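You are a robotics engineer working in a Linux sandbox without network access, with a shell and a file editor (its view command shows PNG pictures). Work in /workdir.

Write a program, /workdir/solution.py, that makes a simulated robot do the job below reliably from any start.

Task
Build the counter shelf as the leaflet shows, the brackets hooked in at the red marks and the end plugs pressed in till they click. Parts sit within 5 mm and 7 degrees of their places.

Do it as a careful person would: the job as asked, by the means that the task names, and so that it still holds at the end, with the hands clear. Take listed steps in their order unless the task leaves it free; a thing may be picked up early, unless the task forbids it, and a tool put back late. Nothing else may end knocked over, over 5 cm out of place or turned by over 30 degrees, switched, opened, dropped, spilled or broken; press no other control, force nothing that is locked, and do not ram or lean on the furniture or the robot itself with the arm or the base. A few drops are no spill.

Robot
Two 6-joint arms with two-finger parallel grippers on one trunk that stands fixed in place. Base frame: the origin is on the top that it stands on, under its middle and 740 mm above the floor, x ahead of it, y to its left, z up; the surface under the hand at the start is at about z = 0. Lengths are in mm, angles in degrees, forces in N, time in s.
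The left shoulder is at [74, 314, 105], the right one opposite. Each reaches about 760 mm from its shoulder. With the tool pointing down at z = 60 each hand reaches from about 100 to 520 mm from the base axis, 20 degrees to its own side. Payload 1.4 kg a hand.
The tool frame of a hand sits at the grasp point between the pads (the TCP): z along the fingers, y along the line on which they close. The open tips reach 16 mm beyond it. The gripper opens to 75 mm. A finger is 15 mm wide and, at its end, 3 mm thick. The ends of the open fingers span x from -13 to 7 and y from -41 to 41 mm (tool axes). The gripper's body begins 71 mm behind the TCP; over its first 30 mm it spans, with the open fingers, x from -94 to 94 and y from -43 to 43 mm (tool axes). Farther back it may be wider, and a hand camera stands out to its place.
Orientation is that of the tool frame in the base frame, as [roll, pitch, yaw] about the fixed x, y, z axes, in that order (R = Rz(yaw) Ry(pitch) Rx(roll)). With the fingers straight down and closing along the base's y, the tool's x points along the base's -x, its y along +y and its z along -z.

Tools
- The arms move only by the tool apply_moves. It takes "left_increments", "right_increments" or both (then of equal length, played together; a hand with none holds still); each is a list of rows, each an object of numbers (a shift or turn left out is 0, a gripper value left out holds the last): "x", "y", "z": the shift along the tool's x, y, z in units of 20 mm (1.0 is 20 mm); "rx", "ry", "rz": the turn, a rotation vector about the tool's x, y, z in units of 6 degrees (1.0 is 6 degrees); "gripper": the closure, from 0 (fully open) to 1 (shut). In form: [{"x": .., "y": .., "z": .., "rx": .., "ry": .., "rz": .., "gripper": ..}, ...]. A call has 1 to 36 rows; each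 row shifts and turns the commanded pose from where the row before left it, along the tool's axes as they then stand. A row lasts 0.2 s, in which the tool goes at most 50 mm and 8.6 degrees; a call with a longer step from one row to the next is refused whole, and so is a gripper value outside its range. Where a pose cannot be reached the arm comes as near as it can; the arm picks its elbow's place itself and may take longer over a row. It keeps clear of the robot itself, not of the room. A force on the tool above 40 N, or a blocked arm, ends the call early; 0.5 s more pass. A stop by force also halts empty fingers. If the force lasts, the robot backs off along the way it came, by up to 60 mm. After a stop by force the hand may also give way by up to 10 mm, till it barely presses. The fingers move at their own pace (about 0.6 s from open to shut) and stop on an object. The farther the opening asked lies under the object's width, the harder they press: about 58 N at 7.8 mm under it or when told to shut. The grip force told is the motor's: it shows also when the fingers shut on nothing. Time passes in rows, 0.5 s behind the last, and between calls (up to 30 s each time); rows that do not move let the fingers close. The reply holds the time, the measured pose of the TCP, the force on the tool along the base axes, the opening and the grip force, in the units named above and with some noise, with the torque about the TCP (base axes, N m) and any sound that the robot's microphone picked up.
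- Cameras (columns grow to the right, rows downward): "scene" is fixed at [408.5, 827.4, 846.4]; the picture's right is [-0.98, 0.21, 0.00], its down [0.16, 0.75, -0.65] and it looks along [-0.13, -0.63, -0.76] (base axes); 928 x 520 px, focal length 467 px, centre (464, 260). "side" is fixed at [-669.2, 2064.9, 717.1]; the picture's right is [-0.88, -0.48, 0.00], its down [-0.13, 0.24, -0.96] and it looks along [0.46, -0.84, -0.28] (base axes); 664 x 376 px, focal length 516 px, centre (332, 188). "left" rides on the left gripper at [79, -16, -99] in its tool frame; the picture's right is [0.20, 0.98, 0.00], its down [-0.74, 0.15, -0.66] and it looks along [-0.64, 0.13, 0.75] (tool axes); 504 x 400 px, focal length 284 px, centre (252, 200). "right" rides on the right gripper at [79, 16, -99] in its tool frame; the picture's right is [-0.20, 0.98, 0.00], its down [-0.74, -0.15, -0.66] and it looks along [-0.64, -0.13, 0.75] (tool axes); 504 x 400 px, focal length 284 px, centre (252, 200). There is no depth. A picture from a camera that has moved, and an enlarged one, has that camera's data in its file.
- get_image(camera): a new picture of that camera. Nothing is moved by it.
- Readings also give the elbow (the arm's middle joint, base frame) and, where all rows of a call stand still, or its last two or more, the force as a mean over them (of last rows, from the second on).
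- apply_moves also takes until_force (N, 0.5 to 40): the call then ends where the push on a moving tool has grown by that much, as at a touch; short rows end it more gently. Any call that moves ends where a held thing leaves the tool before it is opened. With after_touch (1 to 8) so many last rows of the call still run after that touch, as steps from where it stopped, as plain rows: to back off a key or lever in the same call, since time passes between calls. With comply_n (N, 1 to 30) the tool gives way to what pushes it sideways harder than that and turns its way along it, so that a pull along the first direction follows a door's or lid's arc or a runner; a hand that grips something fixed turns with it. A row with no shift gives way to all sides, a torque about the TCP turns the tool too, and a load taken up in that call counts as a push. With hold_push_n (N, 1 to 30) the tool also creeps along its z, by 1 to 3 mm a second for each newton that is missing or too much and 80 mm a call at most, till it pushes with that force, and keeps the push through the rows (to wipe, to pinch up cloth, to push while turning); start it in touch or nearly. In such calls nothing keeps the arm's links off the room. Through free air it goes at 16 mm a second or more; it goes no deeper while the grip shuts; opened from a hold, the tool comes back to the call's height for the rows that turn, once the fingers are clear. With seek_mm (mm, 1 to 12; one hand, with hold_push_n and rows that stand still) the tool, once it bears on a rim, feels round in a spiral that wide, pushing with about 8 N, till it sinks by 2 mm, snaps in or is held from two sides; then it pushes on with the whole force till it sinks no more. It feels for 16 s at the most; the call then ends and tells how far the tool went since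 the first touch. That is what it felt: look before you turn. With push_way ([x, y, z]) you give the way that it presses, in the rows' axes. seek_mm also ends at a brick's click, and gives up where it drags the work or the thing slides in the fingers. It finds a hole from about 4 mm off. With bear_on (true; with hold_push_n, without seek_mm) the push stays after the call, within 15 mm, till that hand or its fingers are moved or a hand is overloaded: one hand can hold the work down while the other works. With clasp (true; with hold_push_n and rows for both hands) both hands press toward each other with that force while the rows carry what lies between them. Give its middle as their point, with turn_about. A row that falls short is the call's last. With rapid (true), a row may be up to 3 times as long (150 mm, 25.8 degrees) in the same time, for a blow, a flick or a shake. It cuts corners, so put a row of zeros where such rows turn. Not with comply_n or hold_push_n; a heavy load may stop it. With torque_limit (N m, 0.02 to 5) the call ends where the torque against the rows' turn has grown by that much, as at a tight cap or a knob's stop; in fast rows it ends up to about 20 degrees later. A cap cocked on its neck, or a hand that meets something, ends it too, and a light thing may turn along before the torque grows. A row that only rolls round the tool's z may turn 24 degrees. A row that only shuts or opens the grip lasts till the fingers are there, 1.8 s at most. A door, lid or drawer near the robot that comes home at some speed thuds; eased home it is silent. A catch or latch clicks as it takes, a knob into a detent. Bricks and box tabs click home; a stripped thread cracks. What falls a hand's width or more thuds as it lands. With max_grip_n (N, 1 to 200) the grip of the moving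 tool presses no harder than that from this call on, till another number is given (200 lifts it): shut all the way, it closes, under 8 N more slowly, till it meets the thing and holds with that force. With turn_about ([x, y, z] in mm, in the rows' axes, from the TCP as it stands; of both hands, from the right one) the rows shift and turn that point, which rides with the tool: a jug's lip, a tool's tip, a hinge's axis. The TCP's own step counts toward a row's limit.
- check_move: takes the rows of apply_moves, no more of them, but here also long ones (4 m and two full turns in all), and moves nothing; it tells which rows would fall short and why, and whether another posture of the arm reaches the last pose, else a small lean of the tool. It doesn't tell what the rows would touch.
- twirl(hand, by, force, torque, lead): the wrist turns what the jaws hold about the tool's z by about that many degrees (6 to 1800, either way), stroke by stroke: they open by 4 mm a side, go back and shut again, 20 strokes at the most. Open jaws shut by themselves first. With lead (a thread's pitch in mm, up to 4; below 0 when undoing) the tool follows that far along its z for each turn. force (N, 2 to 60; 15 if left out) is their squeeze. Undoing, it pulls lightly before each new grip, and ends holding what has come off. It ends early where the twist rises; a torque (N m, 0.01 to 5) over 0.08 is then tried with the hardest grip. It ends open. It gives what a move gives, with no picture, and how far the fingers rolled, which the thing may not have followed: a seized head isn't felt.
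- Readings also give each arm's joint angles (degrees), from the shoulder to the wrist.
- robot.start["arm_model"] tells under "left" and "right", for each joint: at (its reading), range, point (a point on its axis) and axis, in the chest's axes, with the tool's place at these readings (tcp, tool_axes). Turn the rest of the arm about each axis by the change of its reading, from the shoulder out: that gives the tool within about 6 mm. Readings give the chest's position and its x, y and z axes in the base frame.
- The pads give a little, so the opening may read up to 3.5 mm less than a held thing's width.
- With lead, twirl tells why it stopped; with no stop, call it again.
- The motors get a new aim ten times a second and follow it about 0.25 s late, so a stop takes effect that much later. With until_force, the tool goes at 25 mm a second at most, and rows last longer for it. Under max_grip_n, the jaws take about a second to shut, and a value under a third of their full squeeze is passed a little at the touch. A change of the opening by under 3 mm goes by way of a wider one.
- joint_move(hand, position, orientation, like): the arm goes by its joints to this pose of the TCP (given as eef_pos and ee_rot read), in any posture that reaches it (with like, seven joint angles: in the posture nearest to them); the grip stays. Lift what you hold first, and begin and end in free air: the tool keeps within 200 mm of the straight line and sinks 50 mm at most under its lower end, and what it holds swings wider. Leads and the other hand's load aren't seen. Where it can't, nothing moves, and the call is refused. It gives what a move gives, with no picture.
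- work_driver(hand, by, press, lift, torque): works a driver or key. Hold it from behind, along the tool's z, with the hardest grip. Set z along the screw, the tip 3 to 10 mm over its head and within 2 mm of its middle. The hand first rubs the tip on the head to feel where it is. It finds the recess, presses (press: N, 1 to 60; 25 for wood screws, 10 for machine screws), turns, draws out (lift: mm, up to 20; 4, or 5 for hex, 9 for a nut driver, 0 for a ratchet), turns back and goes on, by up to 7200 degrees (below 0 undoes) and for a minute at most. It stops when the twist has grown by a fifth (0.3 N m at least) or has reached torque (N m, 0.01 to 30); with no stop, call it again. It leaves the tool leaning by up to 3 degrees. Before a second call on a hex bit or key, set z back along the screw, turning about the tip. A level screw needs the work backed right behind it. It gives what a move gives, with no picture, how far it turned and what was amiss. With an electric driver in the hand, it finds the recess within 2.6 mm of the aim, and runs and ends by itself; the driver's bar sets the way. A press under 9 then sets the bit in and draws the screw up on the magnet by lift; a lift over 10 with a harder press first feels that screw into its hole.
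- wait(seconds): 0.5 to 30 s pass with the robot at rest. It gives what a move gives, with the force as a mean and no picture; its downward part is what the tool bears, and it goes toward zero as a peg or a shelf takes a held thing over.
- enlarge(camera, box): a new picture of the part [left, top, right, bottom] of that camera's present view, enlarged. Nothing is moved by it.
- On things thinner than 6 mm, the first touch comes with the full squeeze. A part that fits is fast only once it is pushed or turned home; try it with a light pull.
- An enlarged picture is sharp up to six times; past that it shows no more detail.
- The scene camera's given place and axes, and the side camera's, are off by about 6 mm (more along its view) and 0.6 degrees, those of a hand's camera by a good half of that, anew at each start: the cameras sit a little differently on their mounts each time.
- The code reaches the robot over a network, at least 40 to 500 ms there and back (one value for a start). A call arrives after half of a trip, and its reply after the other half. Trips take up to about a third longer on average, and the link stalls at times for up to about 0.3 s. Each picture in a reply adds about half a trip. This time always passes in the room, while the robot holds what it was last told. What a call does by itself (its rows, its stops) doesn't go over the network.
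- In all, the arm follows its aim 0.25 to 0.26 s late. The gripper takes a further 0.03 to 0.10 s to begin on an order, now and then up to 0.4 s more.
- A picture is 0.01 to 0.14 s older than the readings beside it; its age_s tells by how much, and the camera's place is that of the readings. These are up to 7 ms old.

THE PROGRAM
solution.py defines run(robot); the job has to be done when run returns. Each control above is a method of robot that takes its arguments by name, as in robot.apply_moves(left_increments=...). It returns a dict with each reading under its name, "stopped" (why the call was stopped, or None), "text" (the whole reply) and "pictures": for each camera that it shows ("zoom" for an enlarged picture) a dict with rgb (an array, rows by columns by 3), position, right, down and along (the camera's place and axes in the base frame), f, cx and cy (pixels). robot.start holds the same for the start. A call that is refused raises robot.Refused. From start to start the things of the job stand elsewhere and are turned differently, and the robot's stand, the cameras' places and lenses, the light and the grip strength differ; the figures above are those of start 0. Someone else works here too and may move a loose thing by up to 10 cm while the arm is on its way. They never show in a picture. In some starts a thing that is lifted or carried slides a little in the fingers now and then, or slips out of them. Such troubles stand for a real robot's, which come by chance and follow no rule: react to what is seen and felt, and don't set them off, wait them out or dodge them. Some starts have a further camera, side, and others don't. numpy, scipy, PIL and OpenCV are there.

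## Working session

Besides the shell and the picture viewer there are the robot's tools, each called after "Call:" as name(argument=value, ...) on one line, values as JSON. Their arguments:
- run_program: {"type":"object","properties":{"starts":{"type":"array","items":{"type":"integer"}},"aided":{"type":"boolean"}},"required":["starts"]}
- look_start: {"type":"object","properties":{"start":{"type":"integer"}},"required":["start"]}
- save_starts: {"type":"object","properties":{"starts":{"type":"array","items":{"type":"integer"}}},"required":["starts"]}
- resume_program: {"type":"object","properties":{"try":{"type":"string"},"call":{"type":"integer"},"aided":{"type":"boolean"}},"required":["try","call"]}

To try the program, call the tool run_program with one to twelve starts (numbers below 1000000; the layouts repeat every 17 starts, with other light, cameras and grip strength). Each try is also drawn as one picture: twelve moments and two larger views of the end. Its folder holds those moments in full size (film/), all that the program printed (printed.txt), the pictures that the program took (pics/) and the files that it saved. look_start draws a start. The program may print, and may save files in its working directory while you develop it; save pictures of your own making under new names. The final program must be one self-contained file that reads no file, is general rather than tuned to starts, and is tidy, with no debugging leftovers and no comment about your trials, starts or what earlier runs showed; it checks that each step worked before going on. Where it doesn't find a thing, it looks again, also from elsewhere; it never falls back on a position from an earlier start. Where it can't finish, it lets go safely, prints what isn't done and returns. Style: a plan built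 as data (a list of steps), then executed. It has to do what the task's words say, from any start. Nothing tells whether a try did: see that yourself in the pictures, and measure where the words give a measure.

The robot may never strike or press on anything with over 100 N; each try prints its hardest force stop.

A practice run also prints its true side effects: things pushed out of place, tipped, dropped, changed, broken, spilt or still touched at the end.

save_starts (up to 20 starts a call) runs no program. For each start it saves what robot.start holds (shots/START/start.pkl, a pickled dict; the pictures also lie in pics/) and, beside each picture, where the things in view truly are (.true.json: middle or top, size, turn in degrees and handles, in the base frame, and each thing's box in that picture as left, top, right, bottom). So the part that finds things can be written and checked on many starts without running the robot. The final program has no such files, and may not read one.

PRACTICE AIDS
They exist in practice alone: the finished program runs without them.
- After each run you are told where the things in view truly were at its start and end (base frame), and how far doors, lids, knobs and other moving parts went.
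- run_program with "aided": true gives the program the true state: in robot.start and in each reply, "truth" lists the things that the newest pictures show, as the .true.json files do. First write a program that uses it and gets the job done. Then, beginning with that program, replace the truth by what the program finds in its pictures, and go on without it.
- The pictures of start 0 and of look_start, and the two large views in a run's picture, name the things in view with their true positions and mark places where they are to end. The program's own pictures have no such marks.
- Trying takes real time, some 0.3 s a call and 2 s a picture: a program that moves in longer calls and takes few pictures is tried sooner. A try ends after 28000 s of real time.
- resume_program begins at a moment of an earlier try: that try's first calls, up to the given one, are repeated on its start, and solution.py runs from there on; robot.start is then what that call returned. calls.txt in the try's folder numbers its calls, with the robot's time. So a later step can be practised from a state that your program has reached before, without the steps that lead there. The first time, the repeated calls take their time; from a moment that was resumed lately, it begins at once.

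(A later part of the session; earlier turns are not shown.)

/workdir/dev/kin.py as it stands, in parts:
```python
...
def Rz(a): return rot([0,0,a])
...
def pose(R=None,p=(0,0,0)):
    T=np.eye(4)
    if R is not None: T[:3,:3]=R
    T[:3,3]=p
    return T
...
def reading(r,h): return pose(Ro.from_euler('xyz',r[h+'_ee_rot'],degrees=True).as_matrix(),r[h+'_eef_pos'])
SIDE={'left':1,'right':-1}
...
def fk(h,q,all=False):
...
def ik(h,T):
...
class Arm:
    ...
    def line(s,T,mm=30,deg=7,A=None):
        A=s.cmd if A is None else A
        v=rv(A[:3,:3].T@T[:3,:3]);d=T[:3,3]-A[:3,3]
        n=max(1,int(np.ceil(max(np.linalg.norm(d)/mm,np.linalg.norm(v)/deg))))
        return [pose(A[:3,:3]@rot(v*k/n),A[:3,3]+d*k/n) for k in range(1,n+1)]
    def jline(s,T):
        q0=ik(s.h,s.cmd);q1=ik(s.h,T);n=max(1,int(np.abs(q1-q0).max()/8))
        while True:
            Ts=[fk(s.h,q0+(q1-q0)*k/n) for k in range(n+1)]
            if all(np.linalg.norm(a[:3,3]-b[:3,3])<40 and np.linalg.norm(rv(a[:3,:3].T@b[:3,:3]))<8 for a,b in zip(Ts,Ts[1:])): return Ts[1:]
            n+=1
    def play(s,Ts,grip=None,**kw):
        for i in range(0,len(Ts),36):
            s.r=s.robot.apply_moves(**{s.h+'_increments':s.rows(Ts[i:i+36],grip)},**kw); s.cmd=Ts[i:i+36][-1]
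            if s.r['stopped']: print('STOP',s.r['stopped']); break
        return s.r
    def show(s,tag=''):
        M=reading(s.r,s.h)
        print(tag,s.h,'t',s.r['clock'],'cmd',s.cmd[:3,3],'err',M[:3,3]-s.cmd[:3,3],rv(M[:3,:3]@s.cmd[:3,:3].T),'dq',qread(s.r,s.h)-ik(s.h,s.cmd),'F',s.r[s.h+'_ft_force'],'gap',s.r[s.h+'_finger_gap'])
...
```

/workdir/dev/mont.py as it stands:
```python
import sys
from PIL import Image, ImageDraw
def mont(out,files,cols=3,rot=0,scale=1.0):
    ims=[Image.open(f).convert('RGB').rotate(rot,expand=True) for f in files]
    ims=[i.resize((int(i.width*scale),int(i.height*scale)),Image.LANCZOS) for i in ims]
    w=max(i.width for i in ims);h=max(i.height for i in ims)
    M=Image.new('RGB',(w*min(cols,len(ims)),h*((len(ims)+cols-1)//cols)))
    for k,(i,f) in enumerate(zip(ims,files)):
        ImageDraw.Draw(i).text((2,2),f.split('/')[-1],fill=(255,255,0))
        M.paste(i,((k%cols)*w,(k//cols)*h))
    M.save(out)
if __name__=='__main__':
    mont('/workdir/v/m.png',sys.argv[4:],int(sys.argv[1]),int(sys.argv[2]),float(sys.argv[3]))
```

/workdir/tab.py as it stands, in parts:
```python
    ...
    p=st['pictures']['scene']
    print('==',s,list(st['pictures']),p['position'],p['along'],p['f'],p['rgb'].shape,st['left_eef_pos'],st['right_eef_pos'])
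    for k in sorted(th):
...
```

View /workdir/v/m1.png

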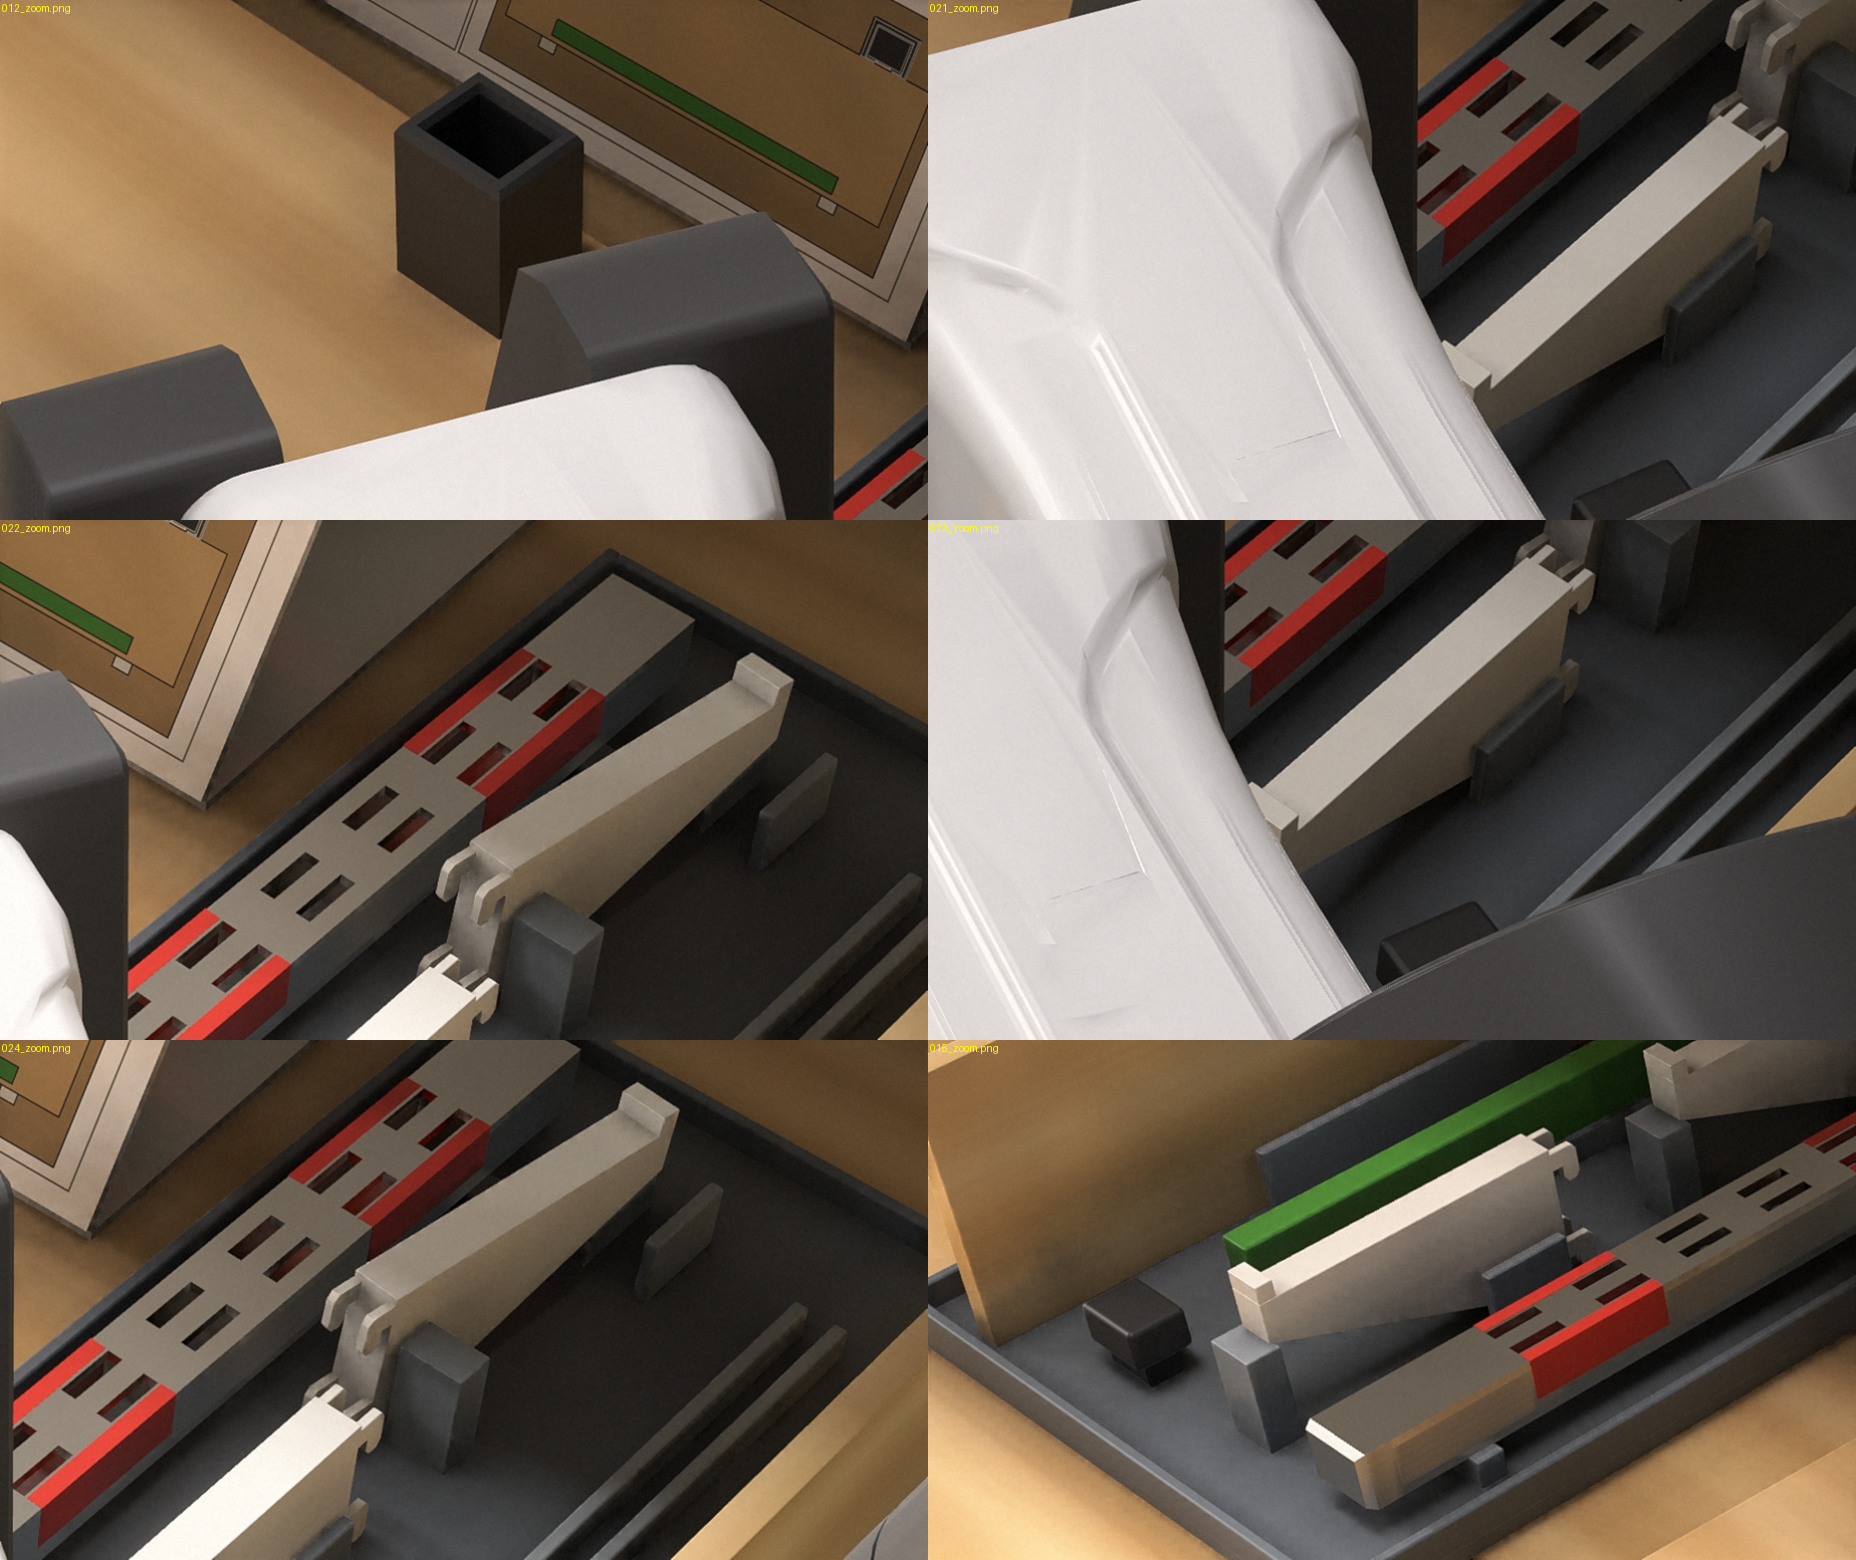

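View /workdir/v/m.png

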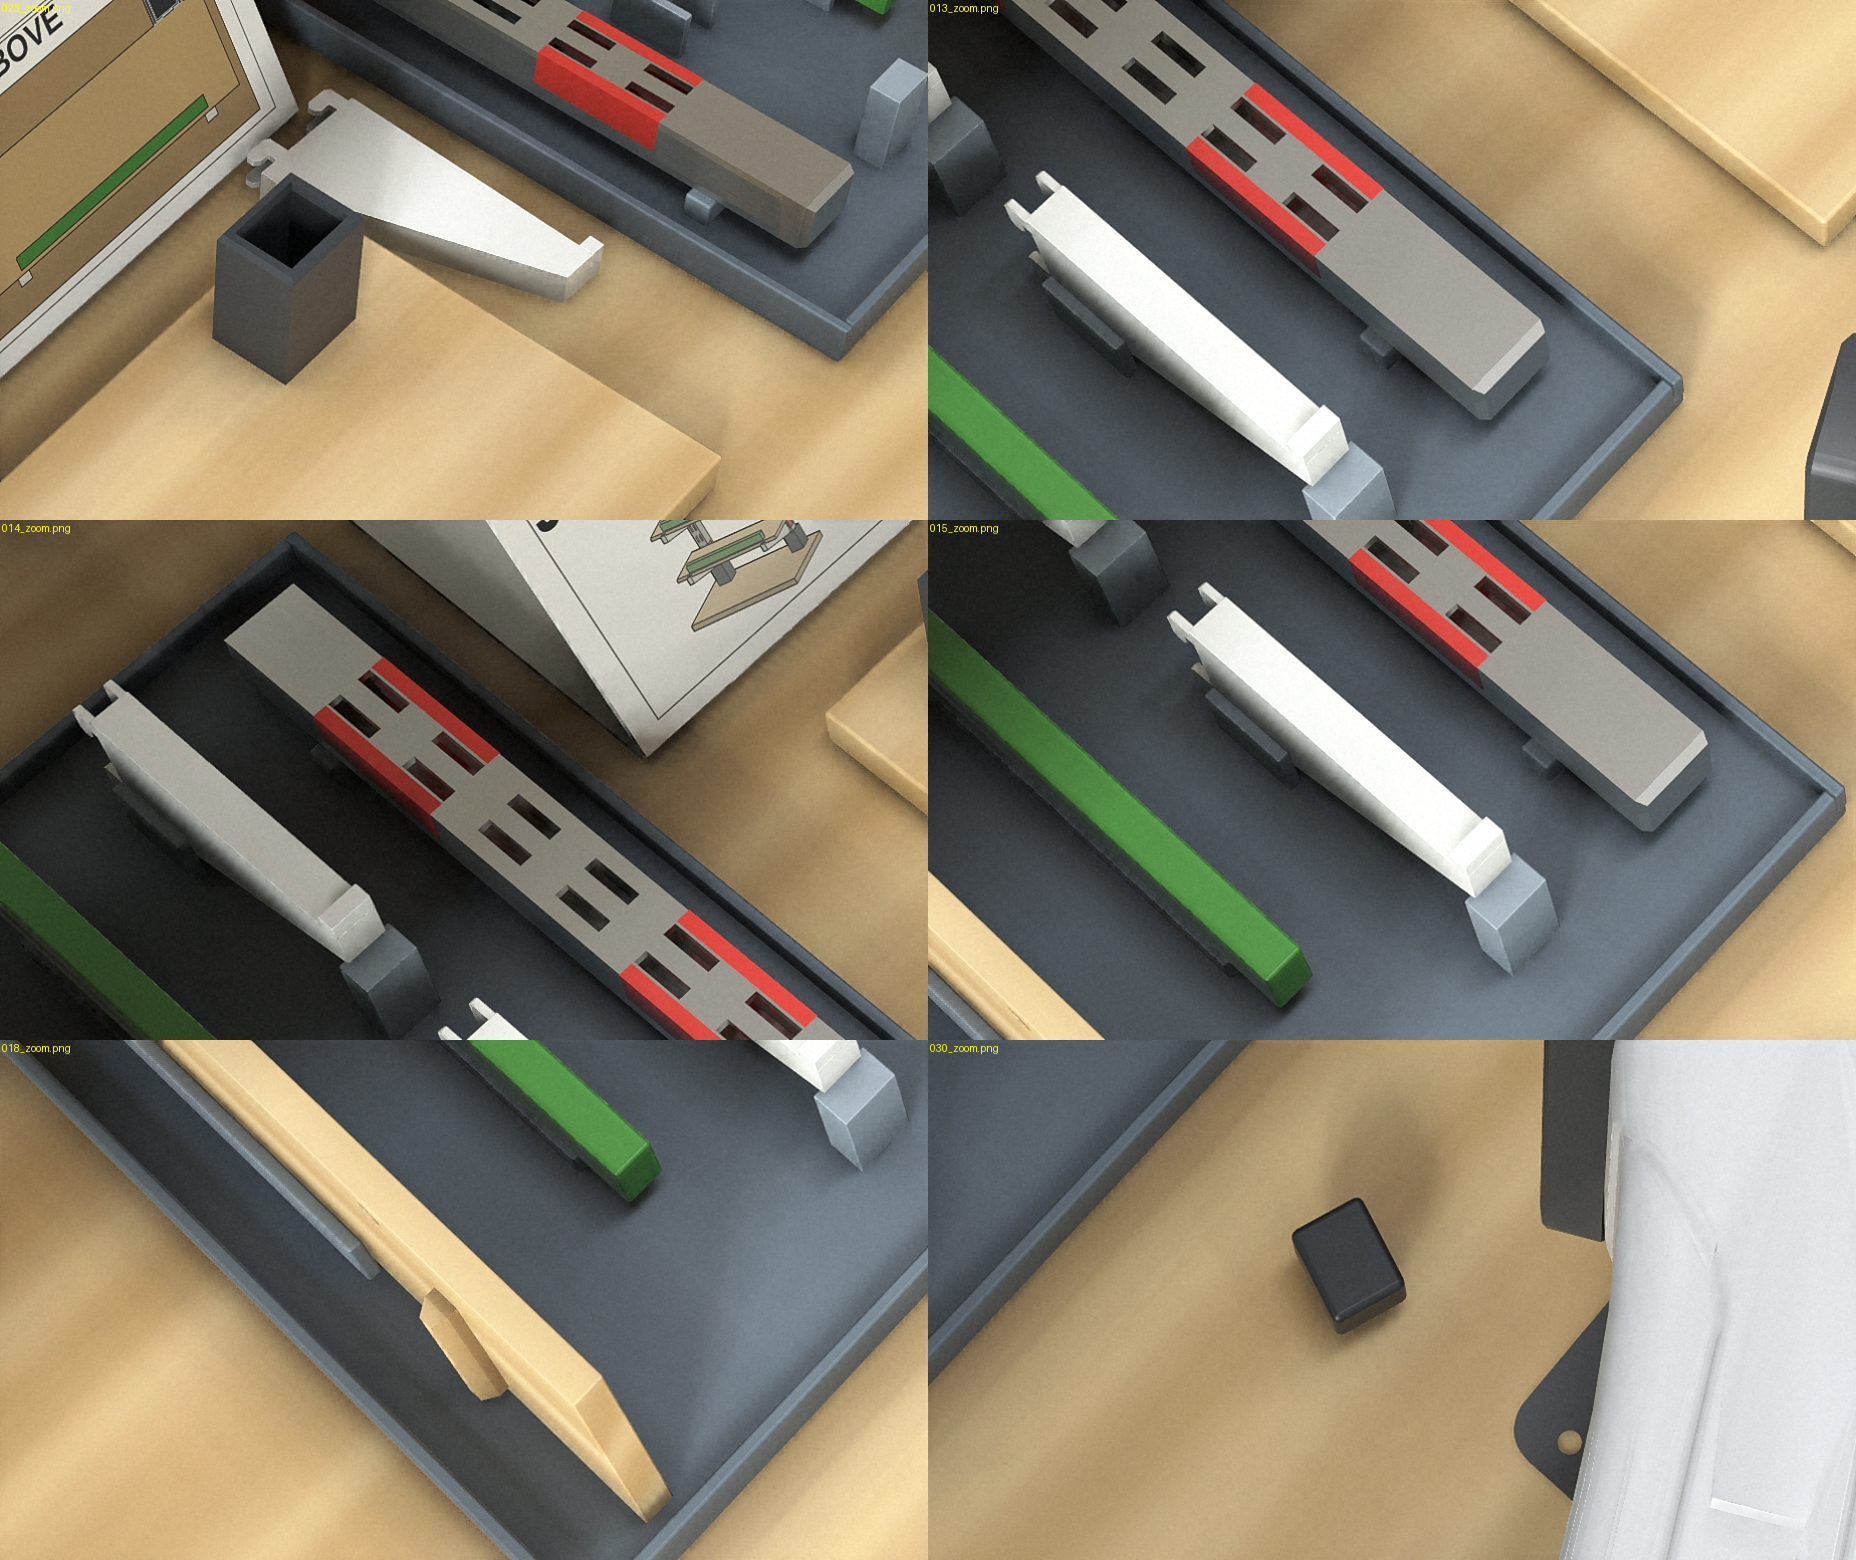

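```bash
cd /workdir; cat > dev/rect.py <<'E'
import json,cv2,sys
from kin import *
def load(f):
    p=json.load(open(f[:-4]+'.json'));p={k:np.array(v) for k,v in p.items()};p['rgb']=cv2.imread(f)[:,:,::-1].copy();return p
def proj(p,X):
    d=X-p['position'];z=d@p['along'];return np.stack([p['cx']+p['f']*(d@p['right'])/z,p['cy']+p['f']*(d@p['down'])/z],-1)
def rect(f,o,a,b,ua,ub,s=8,gam=0.7):
    p=load(f);o,a,b=map(lambda v:np.array(v,float),(o,a,b))
    U,V=np.meshgrid(np.arange(ua[0],ua[1],1/s),np.arange(ub[1],ub[0],-1/s))
    uv=proj(p,o+U[...,None]*a+V[...,None]*b).astype(np.float32)-0.5
    im=cv2.remap(p['rgb'],uv[...,0],uv[...,1],cv2.INTER_CUBIC);im=(255*(im/255)**gam).astype(np.uint8)
    for u in range(int(np.ceil(ua[0]/10))*10,ua[1],10):
        x=int((u-ua[0])*s);im[::4,x]=(0,255,255);cv2.putText(im,str(u),(x+2,12),0,0.4,(0,0,255))
    for v in range(int(np.ceil(ub[0]/10))*10,ub[1],10):
        y=int((ub[1]-v)*s)
        if y<len(im): im[y,::4]=(0,255,255);cv2.putText(im,str(v),(2,y-2),0,0.4,(0,0,255))
    return im
def stack(ims,out='/workdir/v/m.png'):
    w=max(i.shape[1] for i in ims)
    cv2.imwrite(out,np.vstack([np.pad(i,((0,4),(0,w-i.shape[1]),(0,0))) for i in ims])[:,:,::-1])
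E
cd dev; python3 -c "
from rect import *
d='/workdir/runs/005_start7/pics/'
stack([rect(d+'013_zoom.png',[241,330,38],[1,0,0],[0,1,0],(-15,175),(-25,25)),rect(d+'014_zoom.png',[241,330,38],[1,0,0],[0,1,0],(105,295),(-25,25)),
rect(d+'023_zoom.png',[353,-127,14],Rz(-30)@[0,1,0],Rz(-30)@[1,0,0],(-75,75),(-45,45))])
"
```

```text
(no output)
```

View /workdir/v/m.png

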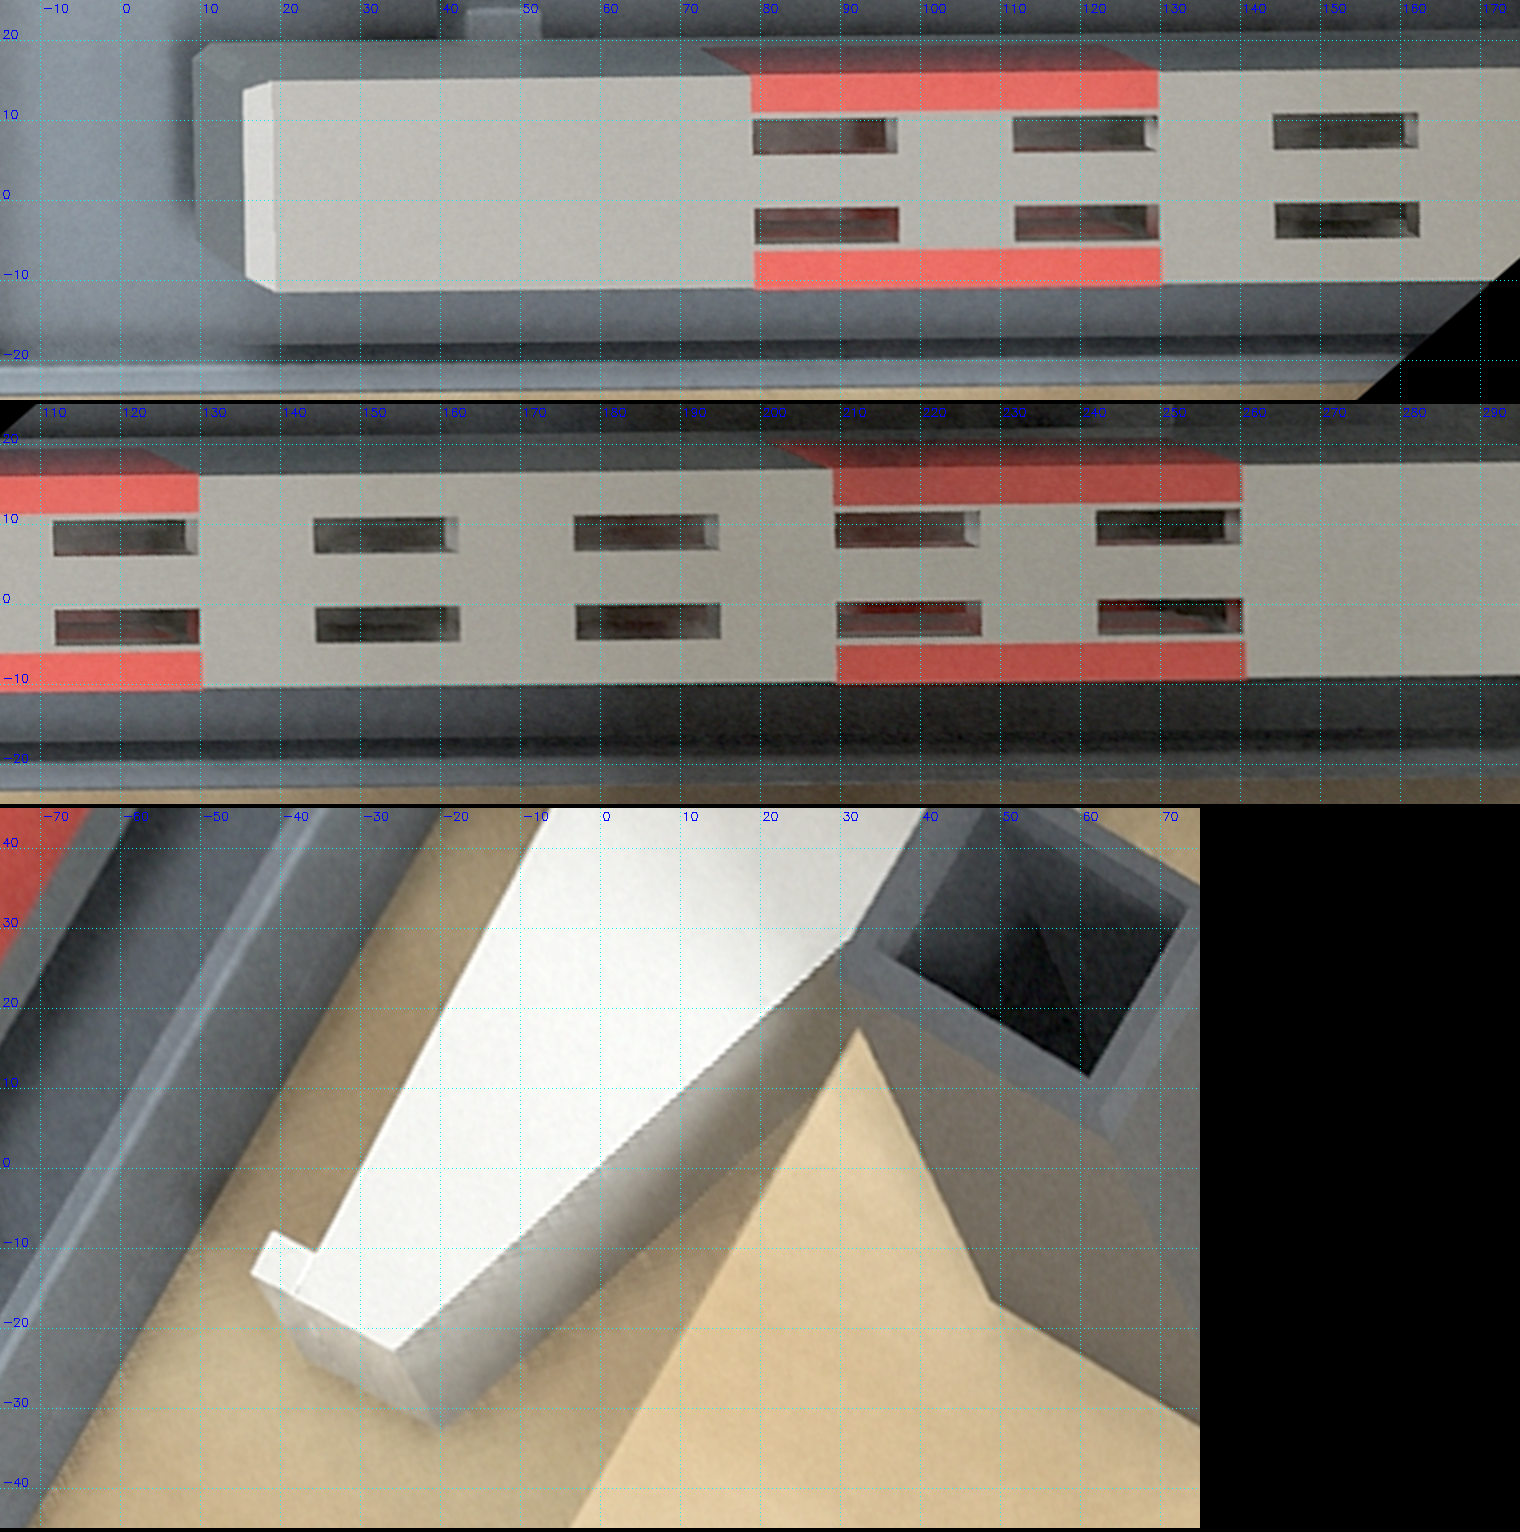

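```bash
cd /workdir/dev; python3 -c "
from rect import *
d='/workdir/runs/005_start7/pics/'
stack([rect(d+'023_zoom.png',[353,-127,14],Rz(-30)@[1,0,0],Rz(-30)@[0,1,0],(-50,85),(-38,32),s=10)],'/workdir/v/m1.png')
"
cd /workdir; cat > solution.py <<'E'
import sys; sys.path.insert(0,'/workdir/dev')
from kin import *
import time,json
def run(robot):
    L=Arm(robot,'left');R=Arm(robot,'right')
    for A in (L,R):
        T=A.cmd.copy();T[2,3]=165;A.play(A.line(T))
        q=ik(A.h,A.cmd)
        A.play(A.jline(fk(A.h,[q[0],-20,70,70,0,0])));A.show('away')
        A.play(A.jline(fk(A.h,[90*SIDE[A.h],-20,70,70,0,0])));A.show('away')
    r=robot.get_image(camera='scene');p=r['pictures']['scene']
    truth=r['truth']; json.dump(truth,open('truth.json','w'))
    k=2
    for t in truth:
        c=np.array(t.get('centre',[0,0,0]));pts=[c]
        if 'plinth' in t['name']: pts=[c+Rz(t['yaw'])@[s*120,55,0] for s in (-1,1)]
        elif 'board' in t['name'] or 'rail' in t['name']: pts=[c+Rz(t['yaw'])@[s*90,0,0] for s in (-1,1)]
        elif 'plug' in t['name'] or 'bracket' in t['name'] and t['tilt']: pass
        else: continue
        for c in pts:
            d=c-p['position'];u=p['cx']+p['f']*(d@p['right'])/(d@p['along']);v=p['cy']+p['f']*(d@p['down'])/(d@p['along'])
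            u=np.clip(u,78,850);v=np.clip(v,44,476)
            r=robot.enlarge(camera='scene',box=[int(u-77),int(v-43),int(u+77),int(v+43)])
            k+=1;print(k,t['name'],c,t['tilt'])
E
```

```text
(no output)
```

View /workdir/v/m1.png

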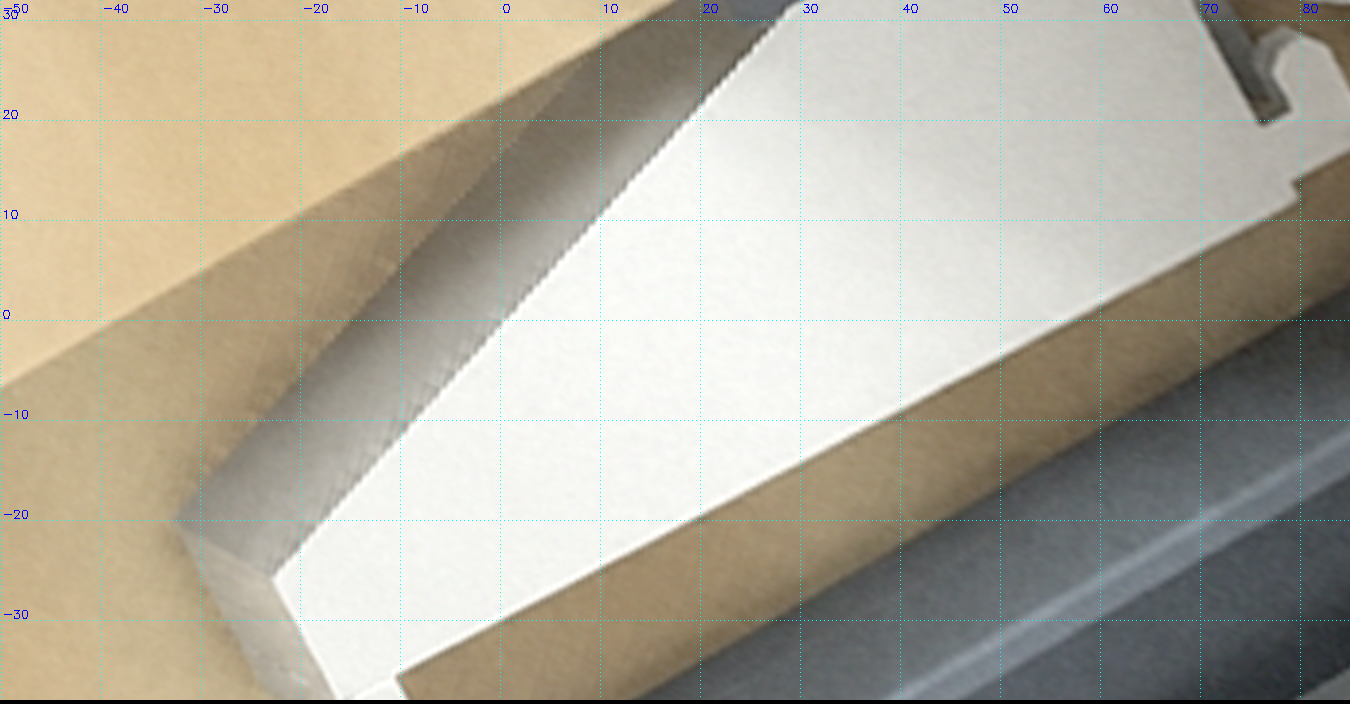

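Call:
run_program(starts=[9], aided=true)

```text
start 9: the program ran to its end; ended at 18 s after 19 calls; force stops 0; side effects: none; picture: runs/006_start9/film.png
truly, at the start (base frame, mm): shelf plinth middle [294.0, 151.0, 35.0], turned -91.0 degrees; slotted upright middle [381.0, 380.0, 28.0], turned -90.0 degrees; hook bracket middle [313.0, 433.0, 35.0], turned -90.0 degrees; hook bracket middle [468.0, 433.0, 35.0], turned -90.0 degrees; shelf board middle [381.0, 540.0, 56.0], turned -180.0 degrees; front rail middle [401.0, 483.0, 24.0], turned 0.0 degrees; slotted upright middle [381.0, -140.0, 28.0], turned -90.0 degrees; hook bracket middle [313.0, -193.0, 35.0], turned -90.0 degrees; hook bracket middle [468.0, -193.0, 35.0], turned -90.0 degrees; shelf board middle [381.0, -300.0, 56.0], turned 0.0 degrees; front rail middle [378.0, -384.0, 6.0], turned -161.0 degrees; end plug middle [238.0, 584.0, 12.0], turned -25.0 degrees; end plug middle [148.0, -229.0, 12.0], turned -107.0 degrees; shelf parts tray middle [381.0, -218.0, 21.0], turned -90.0 degrees; shelf parts tray middle [381.0, 458.0, 21.0], turned -90.0 degrees; teal t-shirt middle [161.0, -619.0, 44.0], its own corners (two of the hem, then the upper outer ends) [[173.0, -688.0, 1.0], [169.0, -478.0, 9.0], [222.0, -565.0, 1.0], [212.0, -604.0, 1.0]], the middle of its top edge [234.0, -549.0, 1.0], 14% lying open
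truly, at the end (base frame, mm): shelf plinth middle [294.0, 151.0, 35.0], turned -91.0 degrees; slotted upright middle [381.0, 380.0, 28.0], turned -90.0 degrees; hook bracket middle [313.0, 433.0, 35.0], turned -90.0 degrees; hook bracket middle [468.0, 433.0, 35.0], turned -90.0 degrees; shelf board middle [381.0, 540.0, 56.0], turned -180.0 degrees; front rail middle [401.0, 483.0, 24.0], turned 0.0 degrees; slotted upright middle [381.0, -140.0, 28.0], turned -90.0 degrees; hook bracket middle [313.0, -193.0, 35.0], turned -90.0 degrees; hook bracket middle [468.0, -193.0, 35.0], turned -90.0 degrees; shelf board middle [381.0, -300.0, 56.0], turned 0.0 degrees; front rail middle [378.0, -384.0, 6.0], turned -161.0 degrees; end plug middle [238.0, 584.0, 12.0], turned -25.0 degrees; end plug middle [148.0, -229.0, 12.0], turned -107.0 degrees; teal t-shirt middle [161.0, -619.0, 44.0], its own corners (two of the hem, then the upper outer ends) [[173.0, -688.0, 1.0], [169.0, -478.0, 9.0], [222.0, -565.0, 1.0], [212.0, -604.0, 1.0]], the middle of its top edge [234.0, -549.0, 1.0], 14% lying open
away left t 3.7 cmd [272.81 457.79 398.37] err [-2.71  0.01 -8.67] [-0.33  2.71 -0.42] dq [-0.06  0.4   0.3   1.7   0.4   1.3 ] F [0.3, -0.6, -1.7] gap 75.0
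away left t 5.9 cmd [ 60.   564.93 398.37] err [-1.3  -0.93 -3.37] [-0.99  0.67  0.02] dq [-0.1  0.3 -0.1  0.8  0.5  0.5] F [-0.5, -0.4, -1.4] gap 75.0
away right t 9.5 cmd [ 324.92 -297.56  398.37] err [ -7.42   3.76 -11.57] [0.65 0.2  0.3 ] dq [ 0.77 -3.3   5.3  -1.8  -0.1   0.8 ] F [-1.5, -0.2, 2.1] gap 75.0
away right t 12.9 cmd [  60.   -564.93  398.37] err [ -2.6    7.23 -15.07] [ 0.29 -0.51 -0.64] dq [-1.  -3.8  6.5 -2.5  0.5  0.3] F [0.7, 0.4, 1.2] gap 75.0
3 shelf plinth [351.09 270.02  35.  ] 0
4 shelf plinth [346.9   30.06  35.  ] 0
5 shelf board [471. 540.  56.] 90
6 shelf board [291. 540.  56.] 90
7 front rail [311. 483.  24.] 0
8 front rail [491. 483.  24.] 0
9 shelf board [ 291. -300.   56.] 90
10 shelf board [ 471. -300.   56.] 90
11 front rail [ 463.1 -354.7    6. ] 90
12 front rail [ 292.9 -413.3    6. ] 90
13 end plug [238. 584.  12.] 0
14 end plug [ 148. -229.   12.] 0
```

```bash
cd /workdir/dev; python3 -c "
from rect import *
import glob
d='/workdir/runs/005_start7/pics/'
z=sorted(glob.glob('/workdir/runs/006_start9/pics/*zoom.png'))
R=Rz(-30+27.2)
stack([rect(d+'023_zoom.png',[353,-127,14],R@[1,0,0],R@[0,1,0],(-50,85),(-58,12),s=10),
rect(z[9],[378,-384,12],Rz(19)@[1,0,0],Rz(19)@[0,1,0],(-140,0),(-25,25),s=10)],'/workdir/v/m1.png')
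from mont import mont
mont('/workdir/v/m.png',[z[3],z[7],z[9],z[11]],2,0,0.8)
"

```

```text
(no output)
```

View /workdir/v/m1.png

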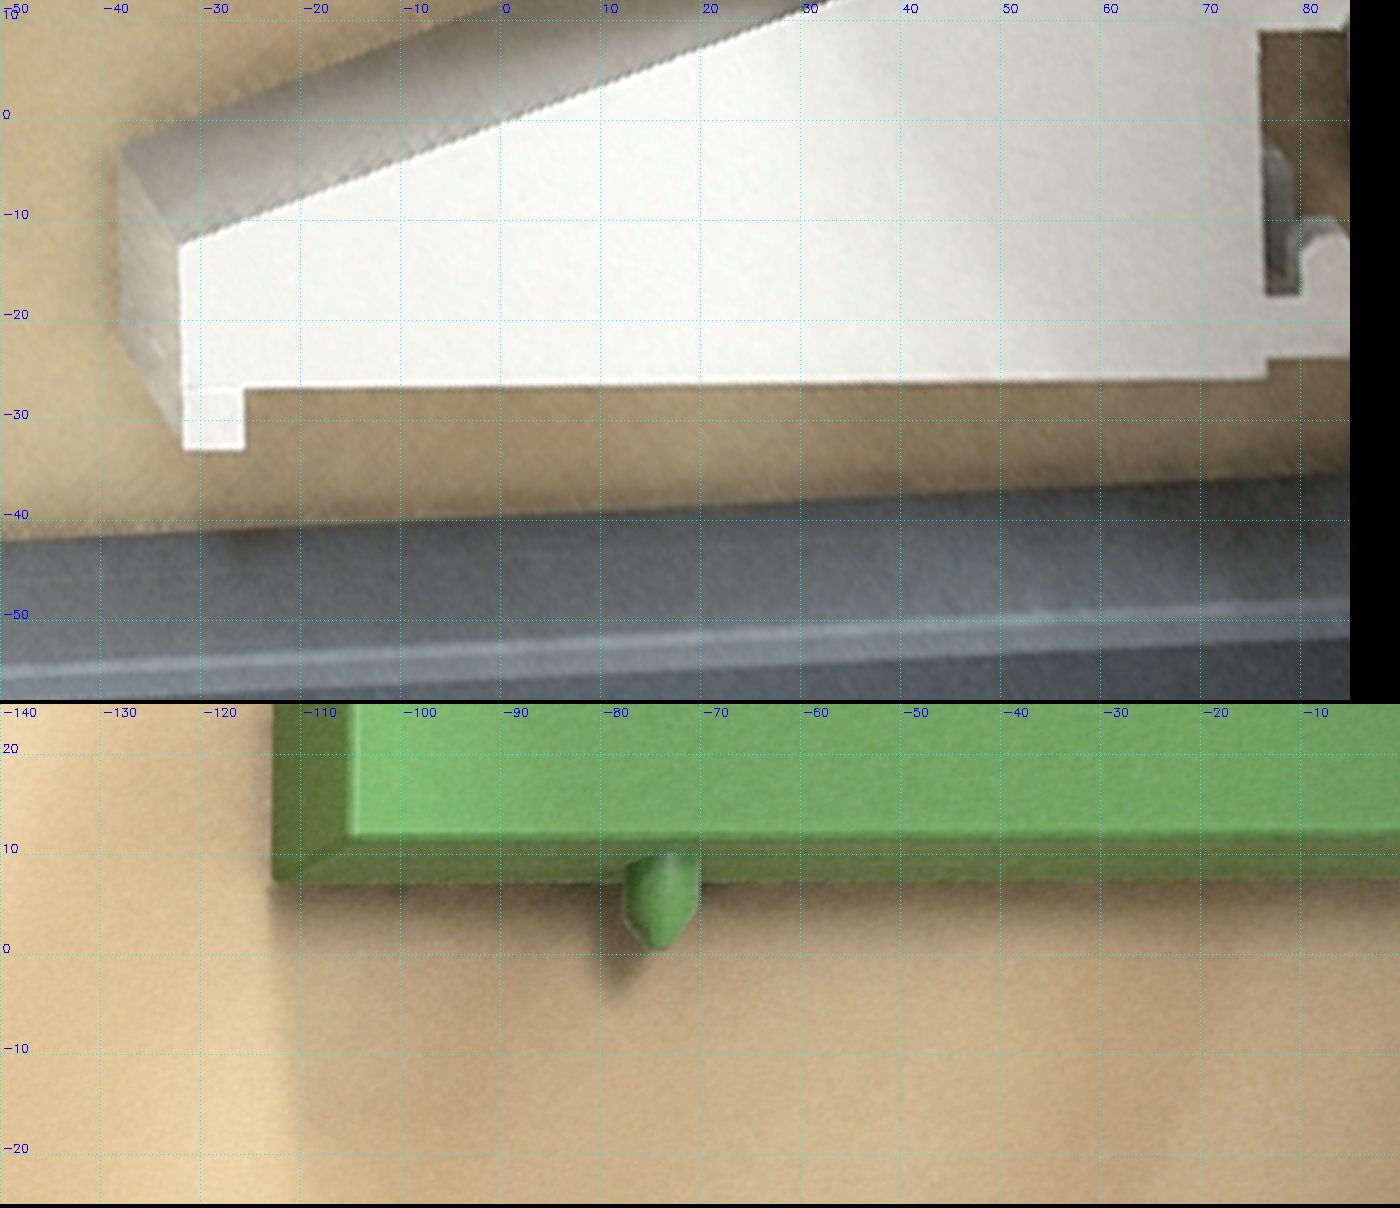

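View /workdir/v/m.png

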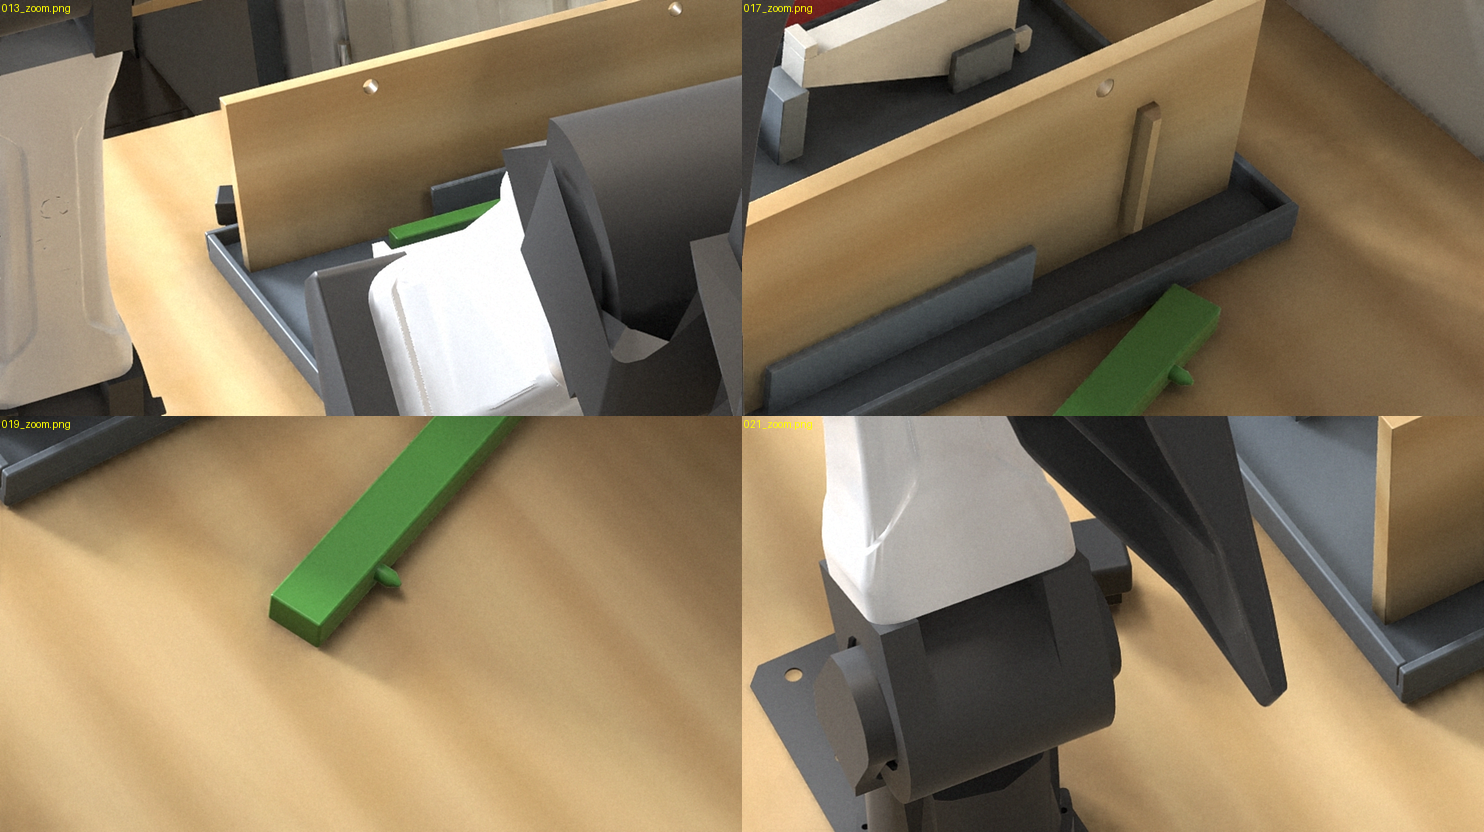

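```bash
cd /workdir; cat > solution.py <<'E'
import sys; sys.path.insert(0,'/workdir/dev')
from kin import *
import time,json
def run(robot):
    L=Arm(robot,'left');t0=time.time()
    def sh(tag):
        q=ik('left',reading(L.r,'left'));print(tag,'t',L.r['clock'],'q-q0',q-q0,'err',q-ik('left',L.cmd),L.r['left_ft_force'],L.r['left_torque'])
    q0=np.array([-20,5,95,35,20,15.])
    T=L.cmd.copy();T[2,3]=140;L.play(L.line(T));L.show('up')
    L.play(L.jline(fk('left',[0,0,85,80,0,0])));L.show()
    L.play(L.jline(fk('left',q0)));sh('at')
    L.play([L.cmd]);sh('still')
    L.play([L.cmd]*5);sh('still')
    for d in [.25,.5,.75,1,1.25,1.5,2,2.5,3,3.25,3,2.5,2,1.5,1,.5,0,-.5,-1,-1.25,-1.5]:
        L.play([fk('left',q0+d)]);sh('d%.2f'%d)
    L.play([L.cmd]*5);sh('still')
    # dither
    for k in range(3):
        L.play([fk('left',q0+a) for a in (3,3,-2.5,-2.5,2,2,-1.5,-1.5,1,1,-.6,-.6,.3,.3,0,0)]);sh('dither')
    print(time.time()-t0,L.r['clock'])
    r=robot.joint_move(hand='left',position=list(L.cmd[:3,3]+[0,30,30]),orientation=list(Ro.from_matrix(L.cmd[:3,:3]).as_euler('xyz',degrees=True)))
    L.r=r;L.cmd=pose(L.cmd[:3,:3],L.cmd[:3,3]+[0,30,30]);sh('jm')
    L.play([L.cmd]);sh('still')
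    L.play(L.line(fk('left',q0)));sh('back')
    for k in range(4):
        L.play(L.jline(fk('left',q0+[20,-10,-20,20,-30,-40])));sh('far')
        L.play(L.jline(fk('left',q0)));sh('back')
    for g in (0.25,0.5,0.75,0.9,1,0.5,0):
        L.play([L.cmd],grip=g);print(g,L.r['left_finger_gap'],L.r['left_finger_force'],L.r['clock'])
    print(time.time()-t0,L.r['clock'])
E
```

```text
(no output)
```

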